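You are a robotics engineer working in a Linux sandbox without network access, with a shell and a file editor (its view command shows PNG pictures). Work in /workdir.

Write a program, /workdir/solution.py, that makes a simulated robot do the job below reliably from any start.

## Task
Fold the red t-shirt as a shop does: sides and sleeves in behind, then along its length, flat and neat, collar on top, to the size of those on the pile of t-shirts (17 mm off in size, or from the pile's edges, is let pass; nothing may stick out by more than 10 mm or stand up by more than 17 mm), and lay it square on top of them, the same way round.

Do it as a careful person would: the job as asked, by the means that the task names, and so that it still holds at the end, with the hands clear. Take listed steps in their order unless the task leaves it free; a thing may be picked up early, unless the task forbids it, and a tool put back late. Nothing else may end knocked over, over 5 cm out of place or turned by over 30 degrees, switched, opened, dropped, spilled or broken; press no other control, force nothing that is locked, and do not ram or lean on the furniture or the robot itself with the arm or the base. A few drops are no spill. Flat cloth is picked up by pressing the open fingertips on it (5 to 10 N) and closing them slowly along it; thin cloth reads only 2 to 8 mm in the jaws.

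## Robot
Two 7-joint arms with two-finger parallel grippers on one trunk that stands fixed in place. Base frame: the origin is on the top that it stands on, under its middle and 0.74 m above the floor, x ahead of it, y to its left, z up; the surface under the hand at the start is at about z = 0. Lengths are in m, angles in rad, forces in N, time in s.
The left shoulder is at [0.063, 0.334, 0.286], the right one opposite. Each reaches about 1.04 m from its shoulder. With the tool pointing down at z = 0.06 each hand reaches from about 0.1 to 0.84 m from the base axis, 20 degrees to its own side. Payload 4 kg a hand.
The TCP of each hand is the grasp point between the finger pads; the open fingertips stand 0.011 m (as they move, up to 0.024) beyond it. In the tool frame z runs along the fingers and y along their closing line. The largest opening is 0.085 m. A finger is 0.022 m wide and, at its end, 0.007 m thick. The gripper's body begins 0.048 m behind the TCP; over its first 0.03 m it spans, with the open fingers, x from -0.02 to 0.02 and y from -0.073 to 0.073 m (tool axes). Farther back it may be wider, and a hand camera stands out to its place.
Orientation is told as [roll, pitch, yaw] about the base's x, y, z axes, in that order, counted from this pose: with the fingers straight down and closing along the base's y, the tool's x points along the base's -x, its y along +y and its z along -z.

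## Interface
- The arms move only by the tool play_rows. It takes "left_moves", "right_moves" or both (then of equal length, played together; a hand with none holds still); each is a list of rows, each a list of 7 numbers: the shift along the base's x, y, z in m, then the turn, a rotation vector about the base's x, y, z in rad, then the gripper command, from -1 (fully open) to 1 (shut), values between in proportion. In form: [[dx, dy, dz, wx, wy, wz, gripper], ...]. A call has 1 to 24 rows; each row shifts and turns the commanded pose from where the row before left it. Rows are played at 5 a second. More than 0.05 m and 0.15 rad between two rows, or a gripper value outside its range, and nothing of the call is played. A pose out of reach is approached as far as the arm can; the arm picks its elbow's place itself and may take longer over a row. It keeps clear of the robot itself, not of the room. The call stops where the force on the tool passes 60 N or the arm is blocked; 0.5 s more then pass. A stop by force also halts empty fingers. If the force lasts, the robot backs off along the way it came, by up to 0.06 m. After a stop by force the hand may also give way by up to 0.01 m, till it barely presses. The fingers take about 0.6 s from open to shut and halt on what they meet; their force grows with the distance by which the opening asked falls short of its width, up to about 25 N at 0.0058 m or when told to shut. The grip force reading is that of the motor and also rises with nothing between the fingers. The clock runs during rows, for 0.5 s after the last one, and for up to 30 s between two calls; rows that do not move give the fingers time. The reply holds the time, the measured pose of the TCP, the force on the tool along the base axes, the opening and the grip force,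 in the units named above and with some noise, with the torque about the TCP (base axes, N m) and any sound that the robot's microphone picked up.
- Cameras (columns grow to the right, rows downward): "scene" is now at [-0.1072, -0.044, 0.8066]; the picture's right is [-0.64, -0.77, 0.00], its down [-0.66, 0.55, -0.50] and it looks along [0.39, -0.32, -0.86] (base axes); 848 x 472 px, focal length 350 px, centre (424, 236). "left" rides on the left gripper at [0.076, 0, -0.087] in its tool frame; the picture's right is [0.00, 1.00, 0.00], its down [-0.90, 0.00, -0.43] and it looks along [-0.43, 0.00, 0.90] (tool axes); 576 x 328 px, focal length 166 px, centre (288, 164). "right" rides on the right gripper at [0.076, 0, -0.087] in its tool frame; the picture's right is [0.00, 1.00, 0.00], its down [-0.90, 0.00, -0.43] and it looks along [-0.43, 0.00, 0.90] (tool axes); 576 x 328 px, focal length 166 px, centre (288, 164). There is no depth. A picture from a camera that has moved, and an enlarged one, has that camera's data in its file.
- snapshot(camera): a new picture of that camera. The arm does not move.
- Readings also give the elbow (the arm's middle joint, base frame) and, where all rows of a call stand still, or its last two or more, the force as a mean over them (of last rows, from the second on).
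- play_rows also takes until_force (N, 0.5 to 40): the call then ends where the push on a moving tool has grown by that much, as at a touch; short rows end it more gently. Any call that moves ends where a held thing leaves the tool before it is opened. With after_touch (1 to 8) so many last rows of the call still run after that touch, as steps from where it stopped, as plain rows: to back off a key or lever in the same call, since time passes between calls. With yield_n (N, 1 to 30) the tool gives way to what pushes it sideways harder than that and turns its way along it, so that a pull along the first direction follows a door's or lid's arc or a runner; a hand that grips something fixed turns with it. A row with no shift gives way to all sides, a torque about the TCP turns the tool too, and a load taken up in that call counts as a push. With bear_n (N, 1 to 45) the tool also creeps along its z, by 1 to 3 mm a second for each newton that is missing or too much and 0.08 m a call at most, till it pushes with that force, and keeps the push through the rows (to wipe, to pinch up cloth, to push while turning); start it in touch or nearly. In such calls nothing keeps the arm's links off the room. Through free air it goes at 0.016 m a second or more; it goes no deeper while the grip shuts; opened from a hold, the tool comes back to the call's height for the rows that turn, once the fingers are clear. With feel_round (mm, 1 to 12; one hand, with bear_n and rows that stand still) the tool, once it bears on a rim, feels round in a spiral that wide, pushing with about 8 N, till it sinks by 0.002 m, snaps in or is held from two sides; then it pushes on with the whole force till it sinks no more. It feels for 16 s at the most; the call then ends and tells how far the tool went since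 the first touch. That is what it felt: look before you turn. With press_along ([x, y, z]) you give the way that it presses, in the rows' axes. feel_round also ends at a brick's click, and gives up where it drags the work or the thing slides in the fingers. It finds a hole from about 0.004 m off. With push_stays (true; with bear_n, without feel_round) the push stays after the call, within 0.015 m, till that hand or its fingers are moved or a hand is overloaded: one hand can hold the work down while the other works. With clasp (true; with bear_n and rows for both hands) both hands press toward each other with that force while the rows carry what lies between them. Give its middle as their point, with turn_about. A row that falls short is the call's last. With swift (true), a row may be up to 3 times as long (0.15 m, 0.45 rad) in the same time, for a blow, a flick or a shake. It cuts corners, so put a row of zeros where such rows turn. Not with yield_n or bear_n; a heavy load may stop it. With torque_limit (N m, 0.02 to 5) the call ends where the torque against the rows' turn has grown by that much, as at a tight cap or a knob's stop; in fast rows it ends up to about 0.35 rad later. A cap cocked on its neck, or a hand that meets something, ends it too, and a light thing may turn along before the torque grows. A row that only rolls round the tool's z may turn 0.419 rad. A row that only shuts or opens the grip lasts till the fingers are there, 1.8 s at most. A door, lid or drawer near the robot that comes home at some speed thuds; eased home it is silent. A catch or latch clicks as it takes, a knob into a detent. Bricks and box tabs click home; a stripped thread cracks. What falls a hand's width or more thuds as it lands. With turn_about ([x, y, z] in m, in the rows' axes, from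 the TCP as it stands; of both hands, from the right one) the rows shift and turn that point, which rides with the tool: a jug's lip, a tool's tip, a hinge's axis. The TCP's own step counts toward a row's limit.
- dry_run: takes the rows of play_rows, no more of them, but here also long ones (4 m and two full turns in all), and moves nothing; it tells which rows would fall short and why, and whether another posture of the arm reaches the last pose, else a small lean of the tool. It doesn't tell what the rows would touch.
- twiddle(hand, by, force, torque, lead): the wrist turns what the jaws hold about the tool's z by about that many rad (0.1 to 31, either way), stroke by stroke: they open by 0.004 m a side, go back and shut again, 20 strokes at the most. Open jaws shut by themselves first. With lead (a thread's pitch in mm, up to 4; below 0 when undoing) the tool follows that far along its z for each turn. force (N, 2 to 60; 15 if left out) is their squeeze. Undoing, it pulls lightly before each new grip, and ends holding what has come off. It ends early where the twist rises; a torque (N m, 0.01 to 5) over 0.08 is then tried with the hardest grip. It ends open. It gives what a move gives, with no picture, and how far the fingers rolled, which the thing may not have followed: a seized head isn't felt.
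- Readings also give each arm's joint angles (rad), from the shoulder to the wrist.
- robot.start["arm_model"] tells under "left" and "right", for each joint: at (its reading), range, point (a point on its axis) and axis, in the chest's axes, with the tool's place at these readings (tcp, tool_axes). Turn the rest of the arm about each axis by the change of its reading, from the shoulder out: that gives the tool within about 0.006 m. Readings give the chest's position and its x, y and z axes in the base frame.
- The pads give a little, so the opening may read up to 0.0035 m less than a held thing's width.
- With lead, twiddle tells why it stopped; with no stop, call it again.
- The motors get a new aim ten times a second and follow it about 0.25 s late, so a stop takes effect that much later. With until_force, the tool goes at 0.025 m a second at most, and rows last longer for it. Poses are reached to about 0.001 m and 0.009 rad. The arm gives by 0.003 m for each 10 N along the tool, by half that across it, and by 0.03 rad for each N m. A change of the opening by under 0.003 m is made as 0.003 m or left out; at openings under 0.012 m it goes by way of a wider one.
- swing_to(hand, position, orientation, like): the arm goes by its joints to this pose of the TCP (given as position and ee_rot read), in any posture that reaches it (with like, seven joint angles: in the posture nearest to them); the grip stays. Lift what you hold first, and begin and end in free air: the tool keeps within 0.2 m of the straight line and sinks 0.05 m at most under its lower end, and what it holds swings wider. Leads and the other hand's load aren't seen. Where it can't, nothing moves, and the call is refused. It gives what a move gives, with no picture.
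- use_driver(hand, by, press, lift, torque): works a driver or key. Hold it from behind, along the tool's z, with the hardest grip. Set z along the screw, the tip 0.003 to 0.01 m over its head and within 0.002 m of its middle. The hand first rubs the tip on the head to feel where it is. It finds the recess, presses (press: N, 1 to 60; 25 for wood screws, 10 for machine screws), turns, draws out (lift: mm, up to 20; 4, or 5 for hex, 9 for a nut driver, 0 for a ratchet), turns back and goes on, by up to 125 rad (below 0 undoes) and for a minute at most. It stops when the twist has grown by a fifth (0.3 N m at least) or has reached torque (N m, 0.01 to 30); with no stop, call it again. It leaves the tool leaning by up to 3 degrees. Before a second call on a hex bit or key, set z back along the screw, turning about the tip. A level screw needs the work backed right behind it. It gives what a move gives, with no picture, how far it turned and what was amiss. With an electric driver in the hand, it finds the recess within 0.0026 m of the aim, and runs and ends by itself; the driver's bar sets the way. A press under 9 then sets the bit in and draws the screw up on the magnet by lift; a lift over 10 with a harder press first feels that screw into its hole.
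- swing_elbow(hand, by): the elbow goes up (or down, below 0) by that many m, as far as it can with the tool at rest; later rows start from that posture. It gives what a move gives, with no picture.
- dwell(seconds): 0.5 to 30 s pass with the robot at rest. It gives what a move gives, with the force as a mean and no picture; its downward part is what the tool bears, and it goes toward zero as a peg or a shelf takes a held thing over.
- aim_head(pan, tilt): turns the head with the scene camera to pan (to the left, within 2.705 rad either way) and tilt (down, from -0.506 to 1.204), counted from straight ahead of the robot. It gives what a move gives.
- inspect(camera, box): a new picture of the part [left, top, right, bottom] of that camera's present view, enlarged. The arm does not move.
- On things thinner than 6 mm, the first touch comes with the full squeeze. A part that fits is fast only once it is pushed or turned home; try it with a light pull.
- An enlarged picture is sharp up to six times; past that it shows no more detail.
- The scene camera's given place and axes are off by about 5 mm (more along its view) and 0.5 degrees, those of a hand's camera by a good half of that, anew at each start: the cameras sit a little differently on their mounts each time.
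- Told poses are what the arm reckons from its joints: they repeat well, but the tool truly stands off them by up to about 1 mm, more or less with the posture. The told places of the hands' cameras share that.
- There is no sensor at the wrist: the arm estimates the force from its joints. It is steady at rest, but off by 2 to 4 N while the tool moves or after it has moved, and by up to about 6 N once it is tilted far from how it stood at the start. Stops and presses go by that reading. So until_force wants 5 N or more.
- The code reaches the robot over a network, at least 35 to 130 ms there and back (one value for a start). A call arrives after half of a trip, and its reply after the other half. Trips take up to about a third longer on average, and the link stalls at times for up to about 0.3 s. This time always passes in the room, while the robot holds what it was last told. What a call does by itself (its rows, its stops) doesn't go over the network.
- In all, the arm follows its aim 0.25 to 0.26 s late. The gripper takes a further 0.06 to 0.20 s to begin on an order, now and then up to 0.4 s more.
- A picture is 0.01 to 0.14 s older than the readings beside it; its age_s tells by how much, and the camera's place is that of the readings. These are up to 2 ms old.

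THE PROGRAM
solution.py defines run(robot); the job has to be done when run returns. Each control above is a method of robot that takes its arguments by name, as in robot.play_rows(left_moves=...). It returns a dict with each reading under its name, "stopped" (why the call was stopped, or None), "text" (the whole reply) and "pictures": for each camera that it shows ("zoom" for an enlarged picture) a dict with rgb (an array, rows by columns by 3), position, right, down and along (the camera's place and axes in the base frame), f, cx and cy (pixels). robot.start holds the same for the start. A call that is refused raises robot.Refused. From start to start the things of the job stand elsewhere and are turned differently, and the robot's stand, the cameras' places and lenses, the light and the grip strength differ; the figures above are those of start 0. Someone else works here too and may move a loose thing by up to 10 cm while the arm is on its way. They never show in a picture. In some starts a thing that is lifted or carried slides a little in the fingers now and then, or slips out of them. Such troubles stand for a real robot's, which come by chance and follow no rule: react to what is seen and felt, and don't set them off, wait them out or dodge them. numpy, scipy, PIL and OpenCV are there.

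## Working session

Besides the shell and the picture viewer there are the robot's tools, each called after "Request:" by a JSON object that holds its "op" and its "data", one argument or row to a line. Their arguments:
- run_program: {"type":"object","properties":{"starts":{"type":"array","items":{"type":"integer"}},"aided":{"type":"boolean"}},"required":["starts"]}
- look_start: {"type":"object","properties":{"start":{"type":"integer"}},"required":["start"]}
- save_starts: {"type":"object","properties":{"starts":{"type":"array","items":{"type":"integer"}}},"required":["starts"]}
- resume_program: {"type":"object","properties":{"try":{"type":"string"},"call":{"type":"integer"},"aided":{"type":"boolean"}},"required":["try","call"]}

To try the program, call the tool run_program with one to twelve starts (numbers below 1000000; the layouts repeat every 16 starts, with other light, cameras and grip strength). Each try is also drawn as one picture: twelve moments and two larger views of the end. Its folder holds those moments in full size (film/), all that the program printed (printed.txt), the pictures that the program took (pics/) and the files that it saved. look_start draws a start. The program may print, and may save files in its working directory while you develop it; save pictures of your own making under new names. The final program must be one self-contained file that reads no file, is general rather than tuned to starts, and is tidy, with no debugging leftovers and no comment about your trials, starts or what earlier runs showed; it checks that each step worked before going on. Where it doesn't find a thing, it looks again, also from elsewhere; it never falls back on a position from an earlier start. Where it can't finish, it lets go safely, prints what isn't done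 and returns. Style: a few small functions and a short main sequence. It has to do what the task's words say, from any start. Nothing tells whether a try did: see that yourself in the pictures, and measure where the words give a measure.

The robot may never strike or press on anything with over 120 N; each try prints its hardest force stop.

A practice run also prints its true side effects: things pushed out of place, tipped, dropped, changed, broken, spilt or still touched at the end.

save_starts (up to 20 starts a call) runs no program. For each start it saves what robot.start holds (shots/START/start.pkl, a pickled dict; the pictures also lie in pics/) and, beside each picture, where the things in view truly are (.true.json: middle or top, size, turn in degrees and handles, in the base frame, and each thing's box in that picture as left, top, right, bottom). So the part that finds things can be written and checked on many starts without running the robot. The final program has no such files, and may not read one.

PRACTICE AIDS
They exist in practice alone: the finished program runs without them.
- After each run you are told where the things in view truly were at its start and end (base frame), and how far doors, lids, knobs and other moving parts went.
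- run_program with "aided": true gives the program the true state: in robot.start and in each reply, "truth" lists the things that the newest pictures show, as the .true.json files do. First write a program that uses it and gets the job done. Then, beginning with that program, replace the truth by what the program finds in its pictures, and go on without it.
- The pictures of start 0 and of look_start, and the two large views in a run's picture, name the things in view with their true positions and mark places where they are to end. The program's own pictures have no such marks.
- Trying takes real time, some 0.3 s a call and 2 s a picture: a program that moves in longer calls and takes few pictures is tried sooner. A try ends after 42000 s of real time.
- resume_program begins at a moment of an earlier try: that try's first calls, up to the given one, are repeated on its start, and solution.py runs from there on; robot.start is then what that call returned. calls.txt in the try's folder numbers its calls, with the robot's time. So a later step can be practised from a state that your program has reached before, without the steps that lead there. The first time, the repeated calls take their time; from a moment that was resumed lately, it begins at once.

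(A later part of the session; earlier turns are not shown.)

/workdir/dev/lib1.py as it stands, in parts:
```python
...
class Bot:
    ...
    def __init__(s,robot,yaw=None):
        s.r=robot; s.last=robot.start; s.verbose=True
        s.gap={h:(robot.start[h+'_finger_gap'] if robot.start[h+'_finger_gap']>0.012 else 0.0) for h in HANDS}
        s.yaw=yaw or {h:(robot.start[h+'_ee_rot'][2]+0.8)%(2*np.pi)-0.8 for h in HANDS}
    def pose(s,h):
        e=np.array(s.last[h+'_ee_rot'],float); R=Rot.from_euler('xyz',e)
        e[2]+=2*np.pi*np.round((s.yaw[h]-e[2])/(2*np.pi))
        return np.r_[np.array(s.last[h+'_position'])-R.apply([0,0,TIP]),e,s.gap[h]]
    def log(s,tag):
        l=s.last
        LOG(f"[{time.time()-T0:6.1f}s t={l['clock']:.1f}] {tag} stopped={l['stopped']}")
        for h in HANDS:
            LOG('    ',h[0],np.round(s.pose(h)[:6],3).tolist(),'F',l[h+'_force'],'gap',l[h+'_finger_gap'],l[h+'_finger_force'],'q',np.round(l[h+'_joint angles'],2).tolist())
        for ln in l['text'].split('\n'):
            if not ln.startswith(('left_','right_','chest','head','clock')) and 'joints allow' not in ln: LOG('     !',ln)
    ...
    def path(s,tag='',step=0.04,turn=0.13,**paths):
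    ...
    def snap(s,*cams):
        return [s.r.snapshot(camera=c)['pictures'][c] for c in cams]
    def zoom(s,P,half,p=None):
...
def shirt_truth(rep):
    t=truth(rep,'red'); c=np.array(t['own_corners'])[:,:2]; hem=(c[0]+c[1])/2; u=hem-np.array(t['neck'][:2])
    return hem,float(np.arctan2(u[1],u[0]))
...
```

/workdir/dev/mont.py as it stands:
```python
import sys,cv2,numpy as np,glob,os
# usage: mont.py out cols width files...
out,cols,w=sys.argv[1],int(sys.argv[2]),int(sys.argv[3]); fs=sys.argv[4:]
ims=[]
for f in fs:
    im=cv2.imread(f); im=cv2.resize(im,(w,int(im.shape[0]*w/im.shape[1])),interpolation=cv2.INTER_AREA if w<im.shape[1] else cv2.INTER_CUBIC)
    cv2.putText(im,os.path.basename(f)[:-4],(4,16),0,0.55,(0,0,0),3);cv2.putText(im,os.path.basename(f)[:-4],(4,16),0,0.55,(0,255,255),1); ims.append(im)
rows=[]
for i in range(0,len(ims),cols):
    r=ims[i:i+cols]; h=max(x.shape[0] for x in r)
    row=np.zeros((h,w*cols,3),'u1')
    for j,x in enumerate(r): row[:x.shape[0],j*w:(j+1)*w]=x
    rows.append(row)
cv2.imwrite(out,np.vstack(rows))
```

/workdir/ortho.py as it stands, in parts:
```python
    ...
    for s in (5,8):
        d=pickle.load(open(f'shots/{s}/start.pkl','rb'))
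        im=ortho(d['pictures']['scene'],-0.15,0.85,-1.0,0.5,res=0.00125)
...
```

```bash
cd /workdir; cat runs/005_start0/log.txt | cut -c1-170; ls runs/005_start0/pics/*.png
```

```text
tilt {'left': np.float64(0.5000000000000011), 'right': np.float64(-0.2999999999999996)} {'left': array([ 0.55938943, -0.21154459]), 'right': array([ 0.19021269, -0.186876
[   6.8s t=3.5] turn stopped=None
     l [0.542, -0.042, 0.288, 0.003, 0.0, 3.079] F [-0.3, -1.6, 0.4] gap 0.0852 0.1 q [0.84, 0.8, 0.6, 0.69, -0.42, 1.73, -0.41]
     r [0.456, -0.543, 0.259, 0.001, 0.002, 3.077] F [-1.2, -0.6, 0.4] gap 0.0852 0.1 q [-1.22, 0.72, -1.37, 1.47, 0.71, 1.52, -0.2]
[  16.9s t=8.4] above stopped=None
     l [0.559, -0.213, 0.1, -0.002, 0.497, 3.066] F [-0.9, -1.6, 0.3] gap 0.0351 0.1 q [1.1, 0.97, 0.22, 1.04, 0.28, 0.85, -1.08]
     r [0.19, -0.187, 0.1, 0.002, -0.305, 3.075] F [-1.2, -0.8, 0.0] gap 0.0351 0.1 q [-0.34, 0.57, -1.19, 2.33, 0.4, 0.83, -1.22]
[  31.9s t=9.7] low stopped=None
     l [0.559, -0.211, 0.011, 0.0, 0.501, 3.079] F [-0.9, -0.9, 0.4] gap 0.0351 0.0 q [1.07, 1.08, 0.15, 1.1, 0.43, 0.71, -1.24]
     r [0.19, -0.187, 0.008, 0.0, -0.302, 3.075] F [-1.1, -1.5, 1.0] gap 0.0351 0.0 q [-0.04, 0.76, -0.8, 2.42, 0.71, 0.49, -1.43]
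[ 353.9s t=17.6] pinch stopped=None
     l [0.56, -0.214, 0.007, 0.002, 0.506, 3.077] F [-2.6, -0.4, 6.8] gap 0.0033 24.8 q [1.07, 1.09, 0.15, 1.09, 0.42, 0.7, -1.25]
     r [0.191, -0.186, 0.005, -0.002, -0.293, 3.068] F [-1.9, 1.0, 7.5] gap 0.0045 7.1 q [-0.02, 0.75, -0.77, 2.43, 0.73, 0.46, -1.44]
[ 396.0s t=20.3] lift stopped=None
     l [0.553, -0.278, 0.173, -0.007, 0.501, 3.076] F [-2.1, -0.7, 0.1] gap 0.0033 24.7 q [1.08, 1.09, 0.09, 0.54, 0.35, 1.26, -1.05]
     r [0.185, -0.257, 0.178, -0.002, -0.305, 3.077] F [-1.2, -0.2, -1.8] gap 0.0039 5.8 q [-1.02, 0.42, -1.64, 2.27, 0.23, 1.15, -0.86]
[ 430.3s t=22.8] half stopped=None
     l [0.563, -0.177, 0.078, 0.0, 0.494, 3.079] F [-0.9, -0.4, -1.3] gap 0.0033 25.1 q [1.03, 0.93, 0.13, 1.2, 0.41, 0.74, -1.16]
     r [0.193, -0.151, 0.078, 0.0, -0.3, 3.079] F [-1.9, -0.9, 1.4] gap 0.0039 5.7 q [-0.11, 0.61, -1.04, 2.3, 0.42, 0.74, -1.29]
[ 459.8s t=24.7] lay stopped=None
     l [0.566, -0.102, 0.017, 0.004, 0.499, 3.071] F [-1.5, -1.0, -0.2] gap 0.0033 25.3 q [0.9, 0.91, 0.04, 1.49, 0.73, 0.49, -1.42]
     r [0.197, -0.077, 0.015, 0.0, -0.3, 3.079] F [-1.3, -0.4, 1.2] gap 0.0039 5.9 q [0.24, 0.8, -0.81, 2.18, 0.54, 0.6, -1.48]
[ 475.3s t=26.2] open stopped=None
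     l [0.568, -0.097, 0.062, 0.0, 0.499, 3.079] F [-1.3, -0.2, -1.9] gap 0.0204 0.1 q [0.86, 0.84, -0.03, 1.48, 0.72, 0.59, -1.37]
     r [0.197, -0.072, 0.062, 0.0, -0.297, 3.07] F [-2.1, -0.5, 0.6] gap 0.0201 0.0 q [0.17, 0.7, -0.93, 2.15, 0.44, 0.73, -1.44]
[ 480.4s t=29.1] away stopped=None
     l [0.419, 0.049, 0.28, 0.0, 0.007, 3.074] F [0.1, -0.8, 0.2] gap 0.0849 0.1 q [0.39, 0.39, -0.41, 1.42, 0.16, 1.36, -0.74]
     r [0.381, -0.451, 0.281, -0.004, -0.007, 3.077] F [-2.8, 2.6, 0.4] gap 0.0852 0.1 q [-1.41, 0.47, -1.51, 1.73, 0.47, 1.4, -0.24]
{'name': 'red t-shirt', 'centre': [0.354, -0.2, 0.005], 'corners': [[0.59, -0.092, 0.011], [0.172, -0.067, 0.015], [0.227, -0.418, 0.002], [0.578, -0.352, 0.002]], 'top_z
runs/005_start0/pics/000_left.png
runs/005_start0/pics/000_right.png
runs/005_start0/pics/000_scene.png
runs/005_start0/pics/007_left.png
runs/005_start0/pics/008_right.png
runs/005_start0/pics/010_left.png
runs/005_start0/pics/011_right.png
runs/005_start0/pics/012_zoom.png
runs/005_start0/pics/015_left.png
runs/005_start0/pics/016_zoom.png
runs/005_start0/pics/018_left.png
runs/005_start0/pics/019_right.png
runs/005_start0/pics/021_left.png
runs/005_start0/pics/022_right.png
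runs/005_start0/pics/025_left.png
runs/005_start0/pics/026_right.png
runs/005_start0/pics/027_zoom.png
```

```bash
cd /workdir && for s in 1 3; do grep -A4 -E "low|pinch" runs/005_start$s/log.txt | cut -c1-260; done; for s in 2 7 11; do grep -A2 -E "pinch|lift" runs/005_start$s/log.txt | cut -c1-110; done; P=runs/005_start0/pics; python3 dev/mont.py pics/a.png 3 600 $P/007_left.png $P/010_left.png $P/012_zoom.png $P/011_right.png $P/015_left.png $P/016_zoom.png $P/018_left.png $P/019_right.png $P/021_left.png $P/022_right.png $P/025_left.png $P/027_zoom.png
```

```text
[  17.7s t=8.8] low stopped=None
     l [0.531, -0.18, 0.083, -0.005, 0.419, 3.185] F [0.0, -0.9, -0.6] gap 0.0356 0.1 q [1.43, 1.13, 1.09, 1.15, -0.73, 1.0, -0.59]
     r [0.187, -0.223, 0.078, 0.0, -0.332, 3.183] F [-0.2, -0.1, 0.8] gap 0.0353 0.2 q [-0.38, 0.65, -1.15, 2.38, 0.52, 0.81, -1.14]
     ! left hand out of reach, approached as far as the arm can: row 1 (row 1: the arm would meet the other arm; short by 0.007 m and 0.0 rad)
[  24.1s t=11.6] pinch stopped=None
     l [0.531, -0.18, 0.065, -0.005, 0.419, 3.185] F [0.8, -1.3, -0.1] gap 0.0 23.7 q [1.43, 1.16, 1.08, 1.16, -0.74, 0.97, -0.59]
     r [0.187, -0.223, 0.072, 0.002, -0.333, 3.183] F [-1.2, -0.5, 1.2] gap 0.0 21.7 q [-0.36, 0.66, -1.12, 2.39, 0.53, 0.79, -1.15]
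[  32.6s t=14.8] lift stopped=None
     l [0.548, -0.259, 0.181, 0.002, 0.449, 3.187] F [-0.1, -0.1, -0.8] gap 0.0 23.4 q [1.22, 1.13, 0.85, 0.5, -0.4, 1.37, -0.91]
[  23.8s t=12.8] low stopped=None
     l [0.563, -0.228, 0.092, -0.005, 0.548, 3.061] F [-1.1, 0.0, 1.5] gap 0.0251 0.1 q [0.81, 1.07, -0.55, 1.0, 1.11, 1.07, -1.48]
     r [0.201, -0.207, 0.076, -0.002, -0.292, 3.067] F [0.0, -0.8, 0.6] gap 0.0248 0.0 q [0.33, 0.34, -0.15, 2.39, -0.17, 0.67, -0.41]
     ! left hand out of reach, approached as far as the arm can: row 1 (row 1: the arm would meet the other arm; short by 0.021 m and 0.0 rad)
[  28.6s t=15.0] pinch stopped=None
     l [0.563, -0.228, 0.077, -0.004, 0.552, 3.061] F [-0.6, -0.1, 0.9] gap 0.0 35.2 q [0.82, 1.08, -0.53, 1.02, 1.12, 1.04, -1.51]
     r [0.201, -0.207, 0.066, -0.002, -0.29, 3.067] F [0.6, -0.9, 1.5] gap 0.0 31.2 q [0.32, 0.37, -0.15, 2.41, -0.17, 0.62, -0.4]
[  35.9s t=17.1] lift stopped=None
     l [0.56, -0.297, 0.179, -0.005, 0.548, 3.061] F [-1.0, 0.4, 0.0] gap 0.0 35.3 q [0.99, 1.18, -0.55, 0.41, 1.0, 1.38, -1.16]
[ 381.9s t=20.9] pinch stopped=None
     l [0.543, -0.177, 0.006, 0.009, 0.405, 3.229] F [-0.1, -1.3, 6.7] gap 0.0024 15.5 q [1.27, 1.13, 0.69, 1.
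     r [0.173, -0.209, 0.005, 0.002, -0.351, 3.225] F [1.1, -2.0, 7.1] gap 0.0035 10.1 q [0.02, 0.74, -0.69, 2
[ 420.3s t=23.4] lift stopped=None
     l [0.55, -0.245, 0.175, -0.007, 0.398, 3.225] F [-2.6, -0.6, 1.2] gap 0.0024 15.5 q [1.16, 1.13, 0.71, 0.
     r [0.179, -0.278, 0.178, -0.003, -0.348, 3.225] F [0.4, -0.5, -0.7] gap 0.0035 9.3 q [-0.98, 0.23, -1.39,
[ 331.4s t=18.1] pinch stopped=None
     l [0.537, -0.178, 0.006, 0.009, 0.398, 3.267] F [-0.9, 0.7, 7.1] gap 0.0049 7.7 q [1.29, 1.15, 0.73, 1.13
     r [0.169, -0.221, 0.006, 0.0, -0.402, 3.26] F [0.0, -0.5, 5.8] gap 0.0032 42.0 q [-0.05, 0.79, -0.74, 2.4
[ 375.0s t=20.7] lift stopped=None
     l [0.545, -0.244, 0.174, -0.005, 0.398, 3.264] F [-1.6, -2.0, -1.6] gap 0.0043 8.0 q [1.17, 1.14, 0.78, 0
     r [0.174, -0.29, 0.178, 0.0, -0.402, 3.26] F [2.2, -0.1, 0.6] gap 0.0032 41.8 q [-0.94, 0.31, -1.38, 2.26
[ 335.1s t=20.1] pinch stopped=None
     l [0.589, -0.268, 0.009, 0.002, 0.703, 2.957] F [0.9, 0.7, 6.7] gap 0.0043 5.6 q [0.88, 1.22, -0.42, 1.02
     r [0.224, -0.198, 0.004, 0.002, -0.201, 2.957] F [1.1, 2.2, 7.0] gap 0.005 6.2 q [-0.07, 0.71, -0.75, 2.4
[ 400.4s t=23.5] lift stopped=None
     l [0.575, -0.337, 0.173, 0.0, 0.695, 2.946] F [0.9, 1.3, -1.1] gap 0.0043 5.9 q [1.01, 1.19, -0.53, 0.5, 
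     r [0.208, -0.268, 0.178, 0.003, -0.204, 2.957] F [0.5, 0.7, -2.0] gap 0.0043 4.0 q [-1.18, 0.43, -1.77, 2
```

View /workdir/pics/a.png

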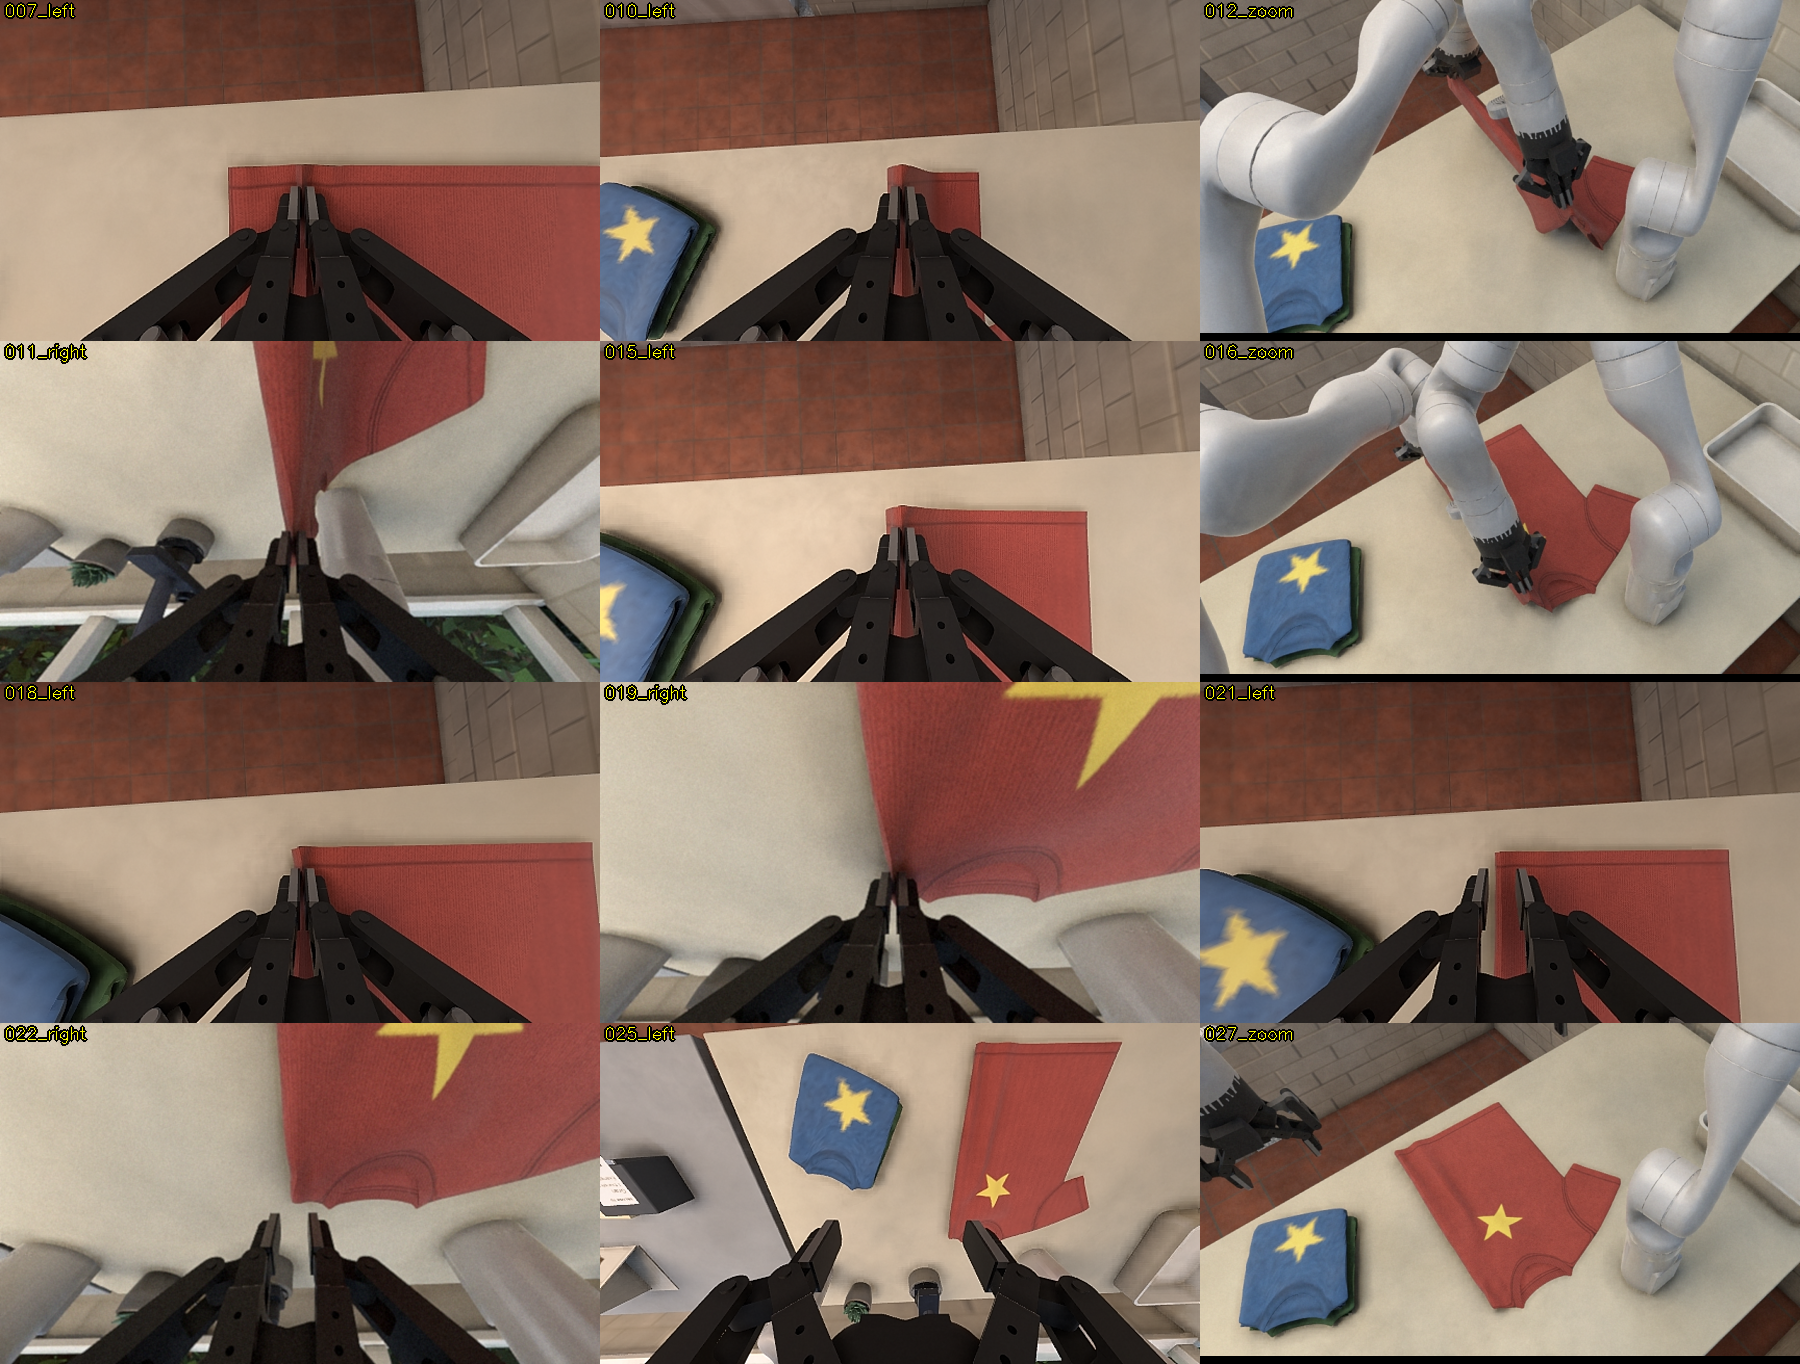

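```bash
cd /workdir && cat > dev/view.py <<'E'
import sys,json,cv2,numpy as np,glob,os
def load(f):
    p={k:np.array(v) if isinstance(v,list) else v for k,v in json.load(open(f[:-4]+'.json')).items()}
    p['rgb']=cv2.imread(f)[...,::-1].copy(); return p
def project(p,P):
    d=P-p['position']; z=np.maximum(d@p['along'],1e-3)
    return p['cx']+p['f']*(d@p['right'])/z, p['cy']+p['f']*(d@p['down'])/z
def ortho(p,x0,x1,y0,y1,z=0.005,res=0.001):
    X,Y=np.meshgrid(np.arange(x1,x0,-res),np.arange(y1,y0,-res),indexing='ij')
    u,v=project(p,np.stack([X,Y,np.full_like(X,z)],-1))
    return cv2.remap(p['rgb'],(u-.5).astype('f4'),(v-.5).astype('f4'),cv2.INTER_CUBIC)
if __name__=='__main__':
    out,cols=sys.argv[1],int(sys.argv[2]); x0,x1,y0,y1,z,res=map(float,sys.argv[3].split(','))
    ims=[]
    for f in sys.argv[4:]:
        im=ortho(load(f),x0,x1,y0,y1,z,res)[...,::-1].copy()
        for x in np.arange(np.ceil(x0*10)/10,x1,0.1):
            for y in np.arange(np.ceil(y0*10)/10,y1,0.1): cv2.drawMarker(im,(int((y1-y)/res),int((x1-x)/res)),(255,255,0),0,5,1)
        t=f.split('/')[1]+' '+os.path.basename(f)[:-4]
        cv2.putText(im,t,(4,14),0,0.45,(0,0,0),3);cv2.putText(im,t,(4,14),0,0.45,(0,255,255),1); ims.append(im)
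    while len(ims)%cols: ims.append(np.zeros_like(ims[0]))
    cv2.imwrite(out,np.vstack([np.hstack(ims[i:i+cols]) for i in range(0,len(ims),cols)]))
E
python3 dev/view.py pics/a.png 4 0.08,0.66,-0.46,0.0,0.005,0.001 runs/005_start{0,2,7,11}/pics/027_zoom.png runs/005_start{0,2,7,11}/pics/026_right.png
```

```text
(no output)
```

View /workdir/pics/a.png

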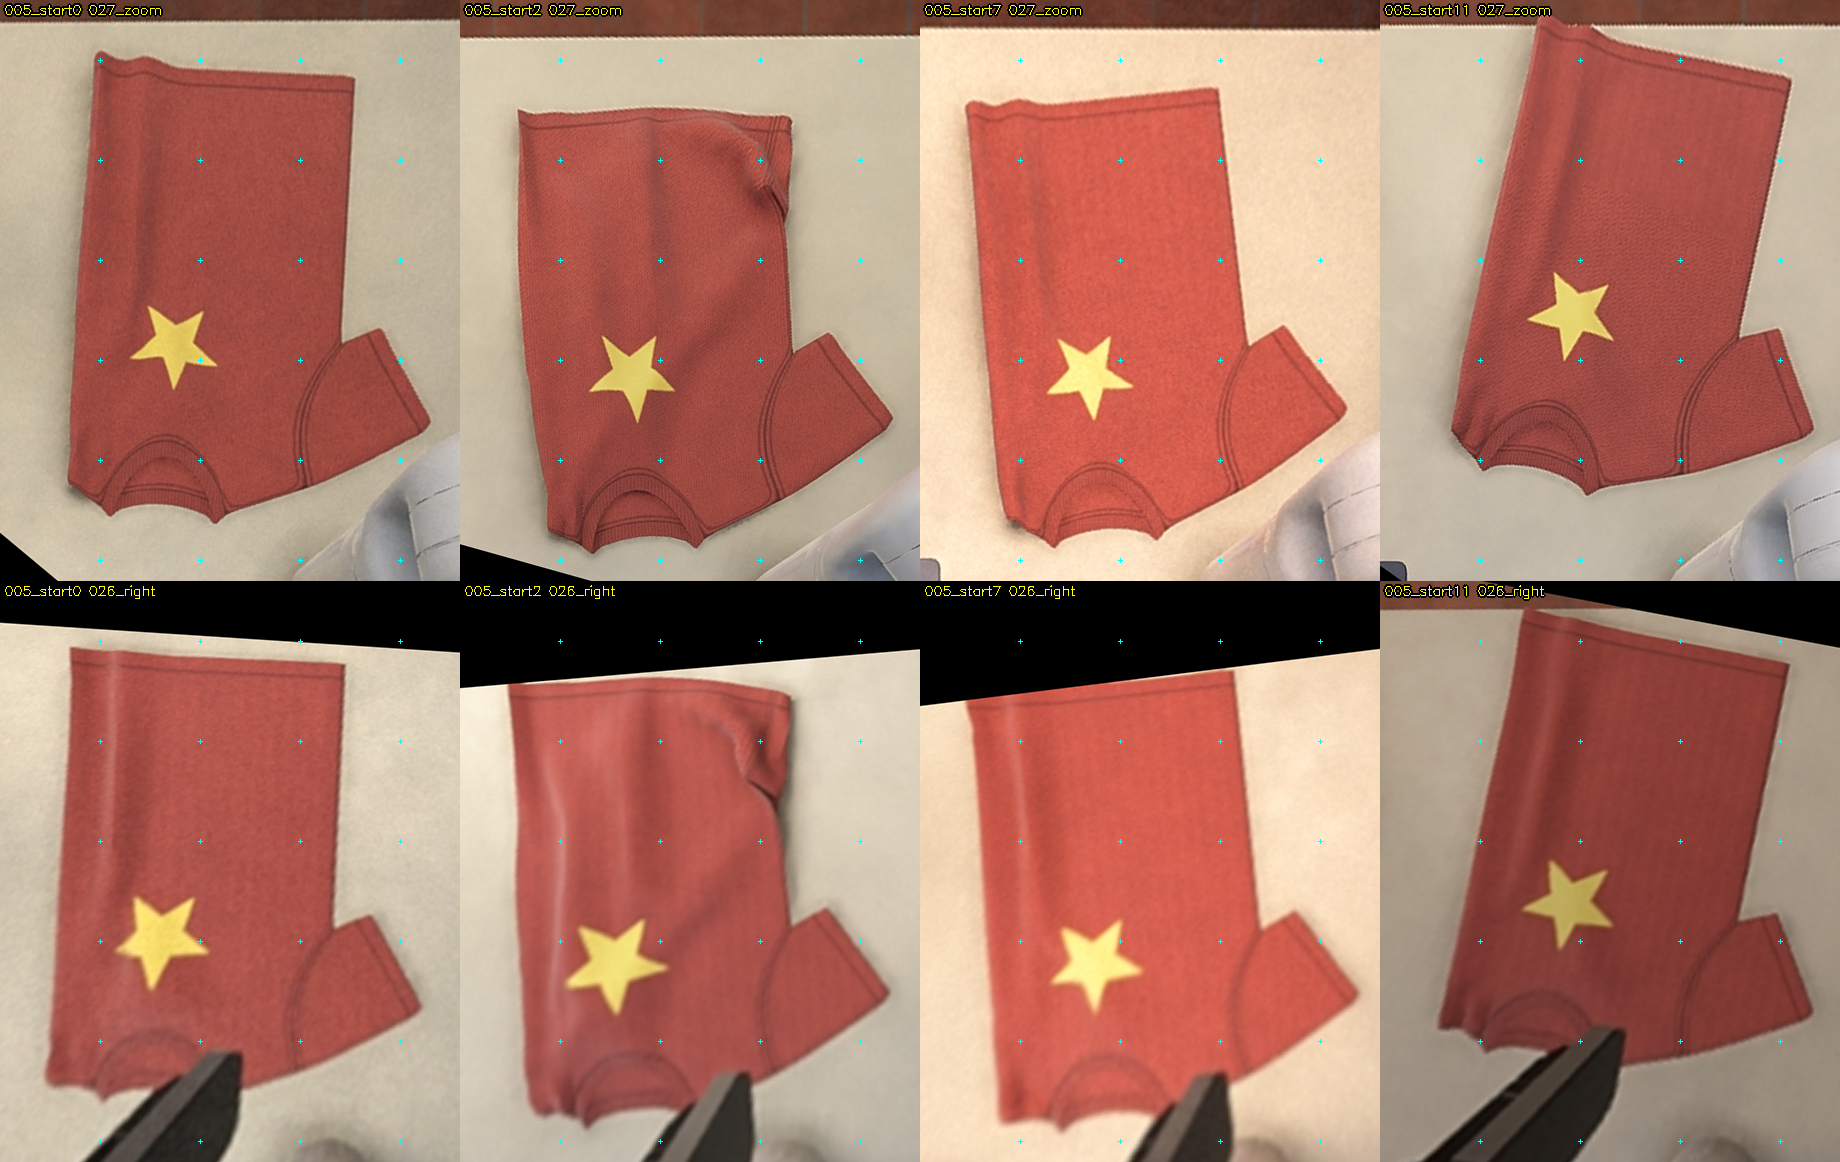

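```bash
cd /workdir
cat > dev/col.py <<'E'
import pickle,json,numpy as np,cv2,sys
sys.path.insert(0,'dev'); from view import *
def samp(p,P):
    u,v=project(p,np.array(P)); u=int(u);v=int(v)
    H,W=p['rgb'].shape[:2]
    if not(3<u<W-3 and 3<v<H-3): return None
    return np.median(p['rgb'][v-2:v+3,u-2:u+3].reshape(-1,3),0).astype(int)
for s in range(16):
    d=pickle.load(open(f'shots/{s}/start.pkl','rb')); T=json.load(open(f'shots/{s}/pics/000_scene.true.json'))['things']
    r=[t for t in T if 'red' in t['name']][0]; bl=[t for t in T if 'blue' in t['name']][0]
    c=np.array(r['own_corners']); hem=(c[0]+c[1])/2; u=hem-np.array(r['neck']); u/=np.linalg.norm(u); n=np.array([-u[1],u[0],0])
    for cam in('scene','left'):
        p=d['pictures'][cam]
        o=[samp(p,P) for P in(hem-0.08*u+0.08*n,hem-0.1*u+0.2*n,hem+0.13*u+0.15*n,np.array(bl['centre'])+[0,0,.01]-0.02*u)]
        print(s,cam[:2],*[str(None if x is None else x.tolist()).replace(' ','') for x in o],end=' | ')
    print()
E
python3 dev/col.py
```

```text
0 sc [153,73,64] [192,181,157] [92,58,46] [80,110,146] | 0 le [137,59,52] [170,152,133] [90,51,38] [65,87,118] | 
1 sc [191,90,81] [242,222,197] [33,29,29] [93,123,168] | 1 le [191,87,75] [242,216,185] [136,75,56] [94,120,157] | 
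2 sc [175,84,73] [216,204,179] [120,70,51] [82,112,149] | 2 le [212,97,82] [255,242,208] [151,85,62] [104,136,174] | 
3 sc [160,76,72] [200,187,173] [113,72,59] [86,115,163] | 3 le [142,67,63] [181,174,162] [107,64,51] [71,100,144] | 
4 sc [180,80,68] [223,196,163] [65,42,37] [92,112,142] | 4 le [202,89,76] [254,227,191] [72,46,40] [103,129,168] | 
5 sc [177,83,71] [215,202,177] [79,46,38] [92,118,151] | 5 le [203,93,79] [251,232,201] [42,36,33] [103,132,169] | 
6 sc [213,92,76] [252,226,193] [93,55,48] [108,125,157] | 6 le [210,90,74] [255,232,198] [93,57,46] [112,133,167] | 
7 sc [219,98,82] [255,233,201] [46,34,32] [118,141,175] | 7 le [208,96,83] [247,234,209] [99,59,48] [111,141,181] | 
8 sc [151,70,63] [184,170,153] [115,65,48] [60,83,117] | 8 le [124,55,52] [163,149,139] [101,60,48] None | 
9 sc [215,103,88] [253,242,210] [114,73,59] [109,140,179] | 9 le [225,102,85] [254,248,212] [128,102,87] [117,145,181] | 
10 sc [208,97,83] [252,234,204] [42,34,31] [105,133,171] | 10 le [189,91,77] [231,222,195] [108,64,49] [93,127,164] | 
11 sc [168,80,72] [217,203,179] [121,71,53] [87,116,155] | 11 le [172,81,73] [221,206,182] [112,67,52] [84,114,155] | 
12 sc [246,110,84] [254,255,214] [172,156,147] [127,151,175] | 12 le [240,108,84] [254,255,218] [75,46,36] [127,152,180] | 
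13 sc [170,79,71] [214,197,174] [118,68,51] [80,106,144] | 13 le [173,76,65] [220,195,168] [120,72,55] None | 
14 sc [204,100,91] [255,242,218] [131,83,67] [97,133,183] | 14 le [183,85,75] [236,217,193] [112,68,53] None | 
15 sc [157,79,71] [199,192,173] [90,59,50] [77,109,148] | 15 le [193,99,93] [237,231,212] [120,111,106] [91,131,183] | 
```

```bash
cd /workdir && cat > dev/core.py <<'E'
"""Fold the red t-shirt and lay it on the pile."""
from types import SimpleNamespace

import cv2
import numpy as np
from scipy.spatial.transform import Rotation

HANDS = ("left", "right")
TIP = 0.024            # shut fingertips beyond the TCP
WRIST = 0.334          # wrist joint behind the fingertips
REACH = (0.255, 0.722)  # usable distance from shoulder to wrist
OPEN = 0.085
CELL = 0.002           # cell size of the views from above

P = dict(gap=0.04, force=7, steps=3, lift=0.175, inA=0.04, low=0.02, extraA=0.035, dragB=0.02, endz=0.012,
         inset=0.02, extraC=0.04, dW=0.0, dL=0.005, topB=0.165, gapC=0.04, stop=9, asym=0)


class Failed(Exception):
    pass


def axes(angle):
    """Unit vectors along a heading and to its left."""
    c, s = np.cos(angle), np.sin(angle)
    return np.array([c, s]), np.array([-s, c])


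# ---------------------------------------------------------------- moving

def pose(xy, z, yaw, gap, roll=0.0, pitch=0.0):
    """Fingertip place, yaw, roll across the closing line, pitch about it, and the opening."""
    return np.array([xy[0], xy[1], z, yaw, roll, pitch, gap])


def tcp_of(p):
    turn = Rotation.from_euler("ZXY", p[3:6])
    return p[:3] + turn.apply([0, 0, TIP]), turn


def grip_command(gap):
    return float(np.clip(1 - 2 * gap / OPEN, -1, 1))


class Arms:
    def __init__(self, robot):
        self.robot = robot
        self.reply = robot.start
        self.yaw = {h: robot.start[h + "_ee_rot"][2] for h in HANDS}
        self.gap = {h: robot.start[h + "_finger_gap"] for h in HANDS}
        self.shoulder = {"left": np.array([0.06, 0.33, 0.286]), "right": np.array([0.06, -0.33, 0.286])}

    def at(self, hand):
        turn = Rotation.from_euler("xyz", self.reply[hand + "_ee_rot"])
        tip = np.array(self.reply[hand + "_position"]) - turn.apply([0, 0, TIP])
        yaw, roll, pitch = turn.as_euler("ZXY")
        yaw += 2 * np.pi * round((self.yaw[hand] - yaw) / (2 * np.pi))
        return pose(tip, tip[2], yaw, self.gap[hand], roll, pitch)

    def leaned(self, hand, p, may_roll=True):
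        """The pose nearest to p, at the same fingertip place, that the arm reaches."""
        steps = np.arange(-0.8, 0.81, 0.02)
        roll, pitch = (g.ravel() for g in np.meshgrid(steps if may_roll else [p[4]], steps))
        turns = Rotation.from_euler("ZXY", np.c_[np.full_like(roll, p[3]), roll, pitch])
        span = np.linalg.norm(p[:3] + turns.apply([0, 0, WRIST]) - self.shoulder[hand], axis=1)
        miss = np.maximum(0, np.maximum(REACH[0] - span, span - REACH[1]))
        best = np.argmin(1000 * miss + (roll - p[4]) ** 2 + 4 * (pitch - p[5]) ** 2)
        return pose(p, p[2], p[3], p[6], roll[best], pitch[best])

    def follow(self, stations, step=0.04, turn=0.13, **options):
        """Move through stations, each a dict of hand -> pose, the hands in step."""
        now = {h: self.at(h) for h in stations[0]}
        track = [now]
        for goal in stations:
            count = max(max(np.linalg.norm(goal[h][:3] - now[h][:3]) / step,
                            np.linalg.norm(goal[h][3:6] - now[h][3:6]) / turn, 1) for h in now)
            for share in np.linspace(0, 1, int(np.ceil(count)) + 1)[1:]:
                track.append({h: now[h] + share * (goal[h] - now[h]) for h in now})
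            now = goal
        for first in range(0, len(track) - 1, 24):
            part = track[first:first + 25]
            rows = {h + "_moves": [row(a[h], b[h]) for a, b in zip(part, part[1:])] for h in now}
            self.reply = self.robot.play_rows(**rows, **options)
            for h in now:
                self.yaw[h], self.gap[h] = part[-1][h][3], part[-1][h][6]
            if self.reply["stopped"] or (not options and any(np.linalg.norm(self.at(h)[:3] - part[-1][h][:3]) > 0.012 for h in now)):
                raise Failed("a move fell short")

    def picture(self, camera):
        self.reply = self.robot.snapshot(camera=camera)
        return self.reply["pictures"][camera]


def row(a, b):
    (pa, ra), (pb, rb) = tcp_of(a), tcp_of(b)
    return [*map(float, pb - pa), *map(float, (rb * ra.inv()).as_rotvec()), grip_command(b[6])]


# ---------------------------------------------------------------- seeing

def view_from_above(picture, origin, angle, z, half):
    """The plane at height z as a square picture about origin: rows run along angle, columns to its left."""
    ticks = np.arange(-half, half + CELL / 2, CELL)
    u, n = axes(angle)
    xy = origin + ticks[:, None, None] * u + ticks[None, :, None] * n
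    ray = np.dstack([xy, np.full(xy.shape[:2], z)]) - picture["position"]
    depth = np.maximum(ray @ picture["along"], 1e-6)
    col = picture["cx"] - 0.5 + picture["f"] * (ray @ picture["right"]) / depth
    line = picture["cy"] - 0.5 + picture["f"] * (ray @ picture["down"]) / depth
    rgb = cv2.remap(picture["rgb"], col.astype("f4"), line.astype("f4"), cv2.INTER_LINEAR)
    return cv2.GaussianBlur(rgb.astype("f4"), (0, 0), 0.8), ticks


def redness(rgb):
    return (rgb[..., 0] - 2 * rgb[..., 1] + rgb[..., 2]) / (rgb.max(-1) + 15) * (rgb[..., 0] > 1.2 * rgb[..., 2])


def blueness(rgb):
    return np.minimum(rgb[..., 2] - rgb[..., 0], 3 * (rgb[..., 2] - rgb[..., 1])) / (rgb.max(-1) + 15)


def yellowness(rgb):
    return (np.minimum(rgb[..., 0], rgb[..., 1]) - rgb[..., 2]) / (rgb.max(-1) + 15)


def largest(mask):
    """The largest patch of a mask, with its holes filled."""
    contours = cv2.findContours(mask.astype("u1"), cv2.RETR_EXTERNAL, cv2.CHAIN_APPROX_SIMPLE)[0]
    patch = np.zeros(mask.shape, "u1")
    if contours:
        cv2.drawContours(patch, [max(contours, key=cv2.contourArea)], -1, 1, -1)
    return patch > 0


def grown(mask, cells):
    return cv2.dilate(mask.astype("u1"), cv2.getStructuringElement(cv2.MORPH_ELLIPSE, (2 * cells + 1,) * 2)) > 0


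def garment(rgb, score, sure):
    """Mask of a shirt of one colour, and of the print on it."""
    value = score(rgb)
    core = largest(~grown(~grown(~grown(value <= sure, 1), 3), 2))
    if core.sum() * CELL ** 2 < 0.004:
        return None, None
    mask = largest(core | (grown(core, 3) & (value > 0.45 * np.median(value[core]))))
    return mask, largest(mask & (yellowness(rgb) > 0.3))


def edge_line(ticks, values):
    """Robust slope and offset of an edge."""
    keep = np.isfinite(values)
    for _ in range(3):
        fit = np.polyfit(ticks[keep], values[keep], 1)
        miss = np.abs(values - np.polyval(fit, ticks))
        keep = miss <= max(CELL, 2 * np.nanmedian(miss))
    return fit


def extents(mask, ticks):
    """Lowest and highest coordinate of the mask in each row."""
    seen = np.where(mask.any(1), 1.0, np.nan)
    return seen * (ticks[mask.argmax(1)] - CELL / 2), seen * (ticks[::-1][mask[:, ::-1].argmax(1)] + CELL / 2)


def centre_of(mask, ticks):
    return np.array([ticks[i].mean() for i in np.nonzero(mask)])


def edge_heading(mask):
    """Heading of the mask's straight edges, but for quarter turns."""
    soft = cv2.GaussianBlur(mask.astype("f4"), (0, 0), 3)
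    slope = cv2.Sobel(soft, -1, 0, 1) + 1j * cv2.Sobel(soft, -1, 1, 0)
    headings = np.radians(np.arange(-45, 45, 0.5))
    turn, weight = np.angle(slope[np.abs(slope) > 0.3]), np.abs(slope[np.abs(slope) > 0.3])
    return headings[np.argmax([weight @ np.exp(8 * np.cos(4 * (turn - h))) for h in headings])]


def measure(picture, near, z, score, sure, half, folded):
    """Outline of a shirt in its own axes: from the print, s runs away from the collar and t to the left."""
    rgb, ticks = view_from_above(picture, near, 0.0, z, half + 0.15)
    mask, star = garment(rgb, score, sure)
    if mask is None or star.sum() * CELL ** 2 < 0.0008:
        return None
    origin = near + centre_of(star, ticks)
    bulk = centre_of(star, ticks) - centre_of(mask, ticks)
    angle = edge_heading(mask) + np.pi / 2 * np.arange(-1, 3)
    points = np.column_stack([ticks[i] for i in np.nonzero(mask)]) - centre_of(star, ticks)
    lane = lambda a: (points @ axes(a)[0])[np.abs(points @ axes(a)[1]) < 0.06].max()
    angle = max(angle, key=(lambda a: bulk @ axes(a)[0]) if folded else lane)
    for final in (False, True):
        rgb, ticks = view_from_above(picture, origin, angle, z, half)
        mask, star = garment(rgb, score, sure)
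        right, left = extents(mask, ticks)
        top, bottom = extents(mask.T, ticks)
        end = np.nanmedian(bottom[np.abs(ticks) < 0.07])
        collar = np.nanmin(top[np.abs(ticks) < 0.08])
        straight = (ticks < end - 0.025) & (ticks > (collar + 0.05 if folded else 0.06))
        sides = [edge_line(ticks[straight], e[straight]) for e in (left, right)]
        if not final:
            angle += np.arctan((sides[0][0] + sides[1][0]) / 2)
    u, n = axes(angle)
    return SimpleNamespace(origin=origin, angle=angle, u=u, n=n, ticks=ticks, mask=mask, rgb=rgb, collar=collar, end=end,
                           left=left, right=right, top=top, bottom=bottom,
                           sides=[np.polyval(f, ticks[straight].mean()) for f in sides],
                           place=lambda s, t: origin + s * u + t * n)


def see_shirt(picture, near):
    return measure(picture, near, 0.005, redness, 0.33, 0.33, False)


def see_pile(picture, near, z):
    return measure(picture, near, z, blueness, 0.2, 0.22, True)


# ---------------------------------------------------------------- the job

def look(arms, shirt, pile):
    """Put the right camera over the shirt and the left one over the pile, and measure both."""
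    mid = shirt.place((shirt.collar + shirt.end) / 2, (np.nanmax(shirt.left) + np.nanmin(shirt.right)) / 2 - 0.02)
    goal = {"right": pose(mid + 0.02 * shirt.u, 0.41, shirt.angle + np.pi, OPEN),
            "left": pose(pile.origin + 0.0 * shirt.u, 0.27, shirt.angle + np.pi, OPEN)}
    arms.follow([{h: arms.leaned(h, goal[h]) for h in HANDS}], step=0.045)
    return see_shirt(arms.picture("right"), shirt.origin), see_pile(arms.picture("left"), pile.origin, 0.034)


def pinch(arms, spots, gap, shift=(0, 0)):
    """Press the open fingertips on the cloth and close them along it."""
    above = {h: arms.leaned(h, pose(p, 0.1, p[3], gap, 0, p[5])) for h, p in spots.items()}
    arms.follow([above], step=0.045)
    arms.follow([{h: pose(p, 0.007 + 0.011 * abs(np.sin(p[5])), p[3], gap, 0, p[5]) for h, p in spots.items()}], step=0.03)
    gaps = [gap] + list(np.linspace(gap, 0.013, P["steps"])[1:]) + [0]
    rows = [[*(float(x * (a - max(b, 0.004)) / 2) for x in shift), 0, 0, 0, 0, grip_command(b)] for a, b in zip([gap] + gaps, gaps)]
    arms.reply = arms.robot.play_rows(**{h + "_moves": rows for h in spots}, bear_n=P["force"], press_along=[0, 0, -1])
    for h in spots:
        arms.gap[h] = 0.0


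def carry(arms, spots, way, step=0.025):
    """Move both pinches by the (shift, height) pairs of way."""
    arms.follow([{h: arms.leaned(h, pose(p[:2] + shift, z + 0.011 * abs(np.sin(p[5])), p[3], 0, 0, p[5]))
                  for h, p in spots.items()} for shift, z in way], step=step)


def let_go(arms, outward):
    now = {h: arms.at(h) for h in HANDS}
    arms.follow([{h: p + [0, 0, 0, 0, 0, 0, 0.02] for h, p in now.items()},
                 {h: arms.leaned(h, p + [*(0.01 * outward), 0.06, 0, 0, 0, 0.02]) for h, p in now.items()}], step=0.02)


def side_spots(arms, shirt, t_shoulder, t_hem):
    yaw = shirt.angle + np.pi
    places = {"left": shirt.place(shirt.end - 0.022, t_hem), "right": shirt.place(shirt.collar + 0.055, t_shoulder)}
    return {h: arms.leaned(h, pose(places[h], 0.005, yaw, 0), may_roll=False) for h in HANDS}


def fold_first_side(arms, shirt, pile):
    width = pile.sides[0] - pile.sides[1] + P["dW"]
    spots = side_spots(arms, shirt, width / 2, width / 2)
    pinch(arms, spots, P["gap"])
    n = shirt.n
    far = 0.15 + P["extraA"] - P["inA"]
    carry(arms, spots, [(-0.3 * P["inA"] * n, 0.08), (-P["inA"] * n, P["lift"]), (-P["inA"] * n, 0.155),
                        ((far - P["extraA"] - P["low"] + 0.005) * n, P["low"]), (far * n, P["endz"])])
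    let_go(arms, n)


def fold_second_side(arms, shirt, pile):
    width = pile.sides[0] - pile.sides[1] + P["dW"]
    part = (shirt.ticks > shirt.collar + 0.05) & (shirt.ticks < shirt.end - 0.02)
    edge = edge_line(shirt.ticks[part], shirt.left[part])
    spots = side_spots(arms, shirt, *(np.polyval(edge, [shirt.collar + 0.055, shirt.end - 0.022]) - width))
    n = shirt.n
    pinch(arms, spots, P["gap"], n * P["asym"])
    free = width - P["gap"] / 2
    hinge = width - (0 if P["asym"] else 0.01)
    arc = [((hinge - (free - 0.005) * np.cos(a)) * n, 0.005 + (P["topB"] - 0.005) * np.sin(a)) for a in np.radians([25, 50, 70, 88])]
    rest = hinge - free
    carry(arms, spots, arc + [((hinge - 0.015) * n, 0.145), ((rest + P["low"]) * n, P["low"]), ((rest - P["dragB"]) * n, P["endz"])])
    let_go(arms, -n)


def fold_onto_pile(arms, shirt, pile):
    length = pile.end - pile.collar
    s = shirt.collar + length + P["dL"]
    near = np.abs(shirt.ticks - s) < 0.02
    t = {"left": np.nanmedian(shirt.left[near]) - P["inset"], "right": np.nanmedian(shirt.right[near]) + P["inset"]}
    part = (shirt.ticks > shirt.collar + 0.05) & (shirt.ticks < shirt.end - 0.02)
    mid = np.nanmean(shirt.left[part] + shirt.right[part]) / 2
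    quarter = {"left": 1.5 * np.pi, "right": 0.5 * np.pi}
    spots = {h: arms.leaned(h, pose(shirt.place(s, t[h]), 0.005, shirt.angle + quarter[h], 0, 0, -0.1), may_roll=False) for h in HANDS}
    arms.follow([{h: pose(arms.at(h), 0.27, spots[h][3], OPEN) for h in HANDS}], step=0.045)
    pinch(arms, spots, P["gapC"])
    top = 0.042
    hang = length - P["gapC"] / 2 + 0.005
    carry(arms, spots, [(0, 0.1), (0, hang + top + 0.015)])
    end = pile.end - 0.015
    def over(back, z):
        return {h: arms.leaned(h, pose(pile.place(end - back, sum(pile.sides) / 2 + t[h] - mid), z, pile.angle + quarter[h], 0, 0, spots[h][5])) for h in HANDS}
    arms.follow([over(hang + P["extraC"] - 0.01, hang + top + 0.015)], step=0.025, turn=0.07)
    arms.follow([over(hang + P["extraC"] - 0.01, hang + top), over(P["extraC"] + 0.02, top + 0.03), over(0, top + 0.02)], step=0.025)
    let_go(arms, pile.u)


def run(robot):
    arms = Arms(robot)
    scene = robot.start["pictures"]["scene"]
    shirt = see_shirt(scene, np.array([0.35, -0.25]))
    pile = see_pile(scene, np.array([0.35, 0.15]), 0.034)
    shirt, pile = look(arms, shirt, pile)
    for i, fold in enumerate((fold_first_side, fold_second_side, fold_onto_pile)):
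        fold(arms, shirt, pile)
        if i == 2 or i + 1 >= P["stop"]:
            break
        shirt, pile = look(arms, shirt, pile)
    return arms, shirt, pile
E
cat > dev/tv.py <<'E'
import pickle,json,sys,time
sys.path.insert(0,'dev'); from core import *
for s in range(16):
    d=pickle.load(open(f'shots/{s}/start.pkl','rb')); T=json.load(open(f'shots/{s}/pics/000_scene.true.json'))['things']
    r=[t for t in T if 'red' in t['name']][0]; bl=[t for t in T if 'blue' in t['name']][0]
    c=np.array(r['own_corners'])[:,:2]; hem=(c[0]+c[1])/2; u=hem-np.array(r['neck'][:2]); th=np.arctan2(u[1],u[0])
    p=d['pictures']['scene']; t0=time.time()
    m=see_shirt(p,np.array([0.35,-0.25])); q=see_pile(p,np.array([0.35,0.15]),0.034)
    f=lambda x:np.round(np.array(x)*1000).astype(int).tolist()
    print(s,'dth %.1f'%np.degrees(m.angle-th),'hem',f(m.place(m.end,sum(m.sides)/2)-hem),f([m.collar,m.end]),f(m.sides),end=' | ')
    if q is None: print(None); continue
    print('dth %.1f'%(np.degrees(q.angle)+90-bl['yaw']),f(q.place((q.end+q.collar)/2,sum(q.sides)/2)-bl['centre'][:2]),f([q.end-q.collar,q.sides[0]-q.sides[1]]),f([q.collar,q.end]),f(q.sides),'%.2fs'%(time.time()-t0))
E
python3 dev/tv.py
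```

```text
0 dth -0.1 hem [5, -3] [-171, 281] [167, -165] | dth 0.9 [0, 2] [218, 176] [-167, 51] [90, -86] 0.18s
1 dth 0.2 hem [7, 6] [-171, 279] [167, -165] | dth 1.8 [-1, 6] [222, 175] [-171, 51] [90, -85] 0.15s
2 dth 0.2 hem [-11, 4] [-171, 277] [167, -165] | dth 1.3 [-14, 3] [220, 176] [-169, 51] [90, -85] 0.15s
3 dth -0.4 hem [-2, -6] [-171, 279] [167, -165] | dth 0.7 [-7, -7] [222, 175] [-171, 51] [90, -85] 0.14s
4 dth 0.3 hem [-3, 5] [-171, 277] [165, -165] | dth 1.4 [-8, 0] [218, 173] [-169, 49] [89, -83] 0.14s
5 dth -0.4 hem [-3, -11] [-171, 279] [167, -165] | dth 0.4 [-6, -10] [222, 173] [-173, 49] [89, -84] 0.13s
6 dth 0.2 hem [-15, -3] [-167, 271] [163, -161] | None
7 dth 0.4 hem [-2, 14] [-167, 275] [163, -161] | None
8 dth -0.8 hem [20, -5] [-173, 285] [171, -168] | dth -0.0 [11, 1] [224, 179] [-171, 53] [91, -88] 0.14s
9 dth 0.8 hem [-11, 7] [-169, 275] [165, -163] | None
10 dth 0.0 hem [-3, 0] [-169, 279] [167, -163] | dth 1.3 [-7, -1] [218, 174] [-169, 49] [89, -85] 0.13s
11 dth -0.2 hem [1, -4] [-171, 279] [166, -165] | dth 0.4 [-3, -4] [222, 174] [-171, 51] [89, -85] 0.14s
12 dth -0.2 hem [-6, -1] [-169, 277] [167, -163] | None
13 dth -0.3 hem [18, -11] [-173, 283] [169, -167] | dth 1.9 [7, -8] [222, 175] [-171, 51] [90, -85] 0.13s
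14 dth 0.4 hem [-3, 4] [-169, 277] [165, -164] | dth 1.3 [-8, 3] [218, 177] [-167, 51] [90, -87] 0.14s
15 dth -0.2 hem [5, 1] [-171, 279] [165, -163] | dth 1.4 [6, 1] [220, 176] [-167, 53] [91, -85] 0.14s
```

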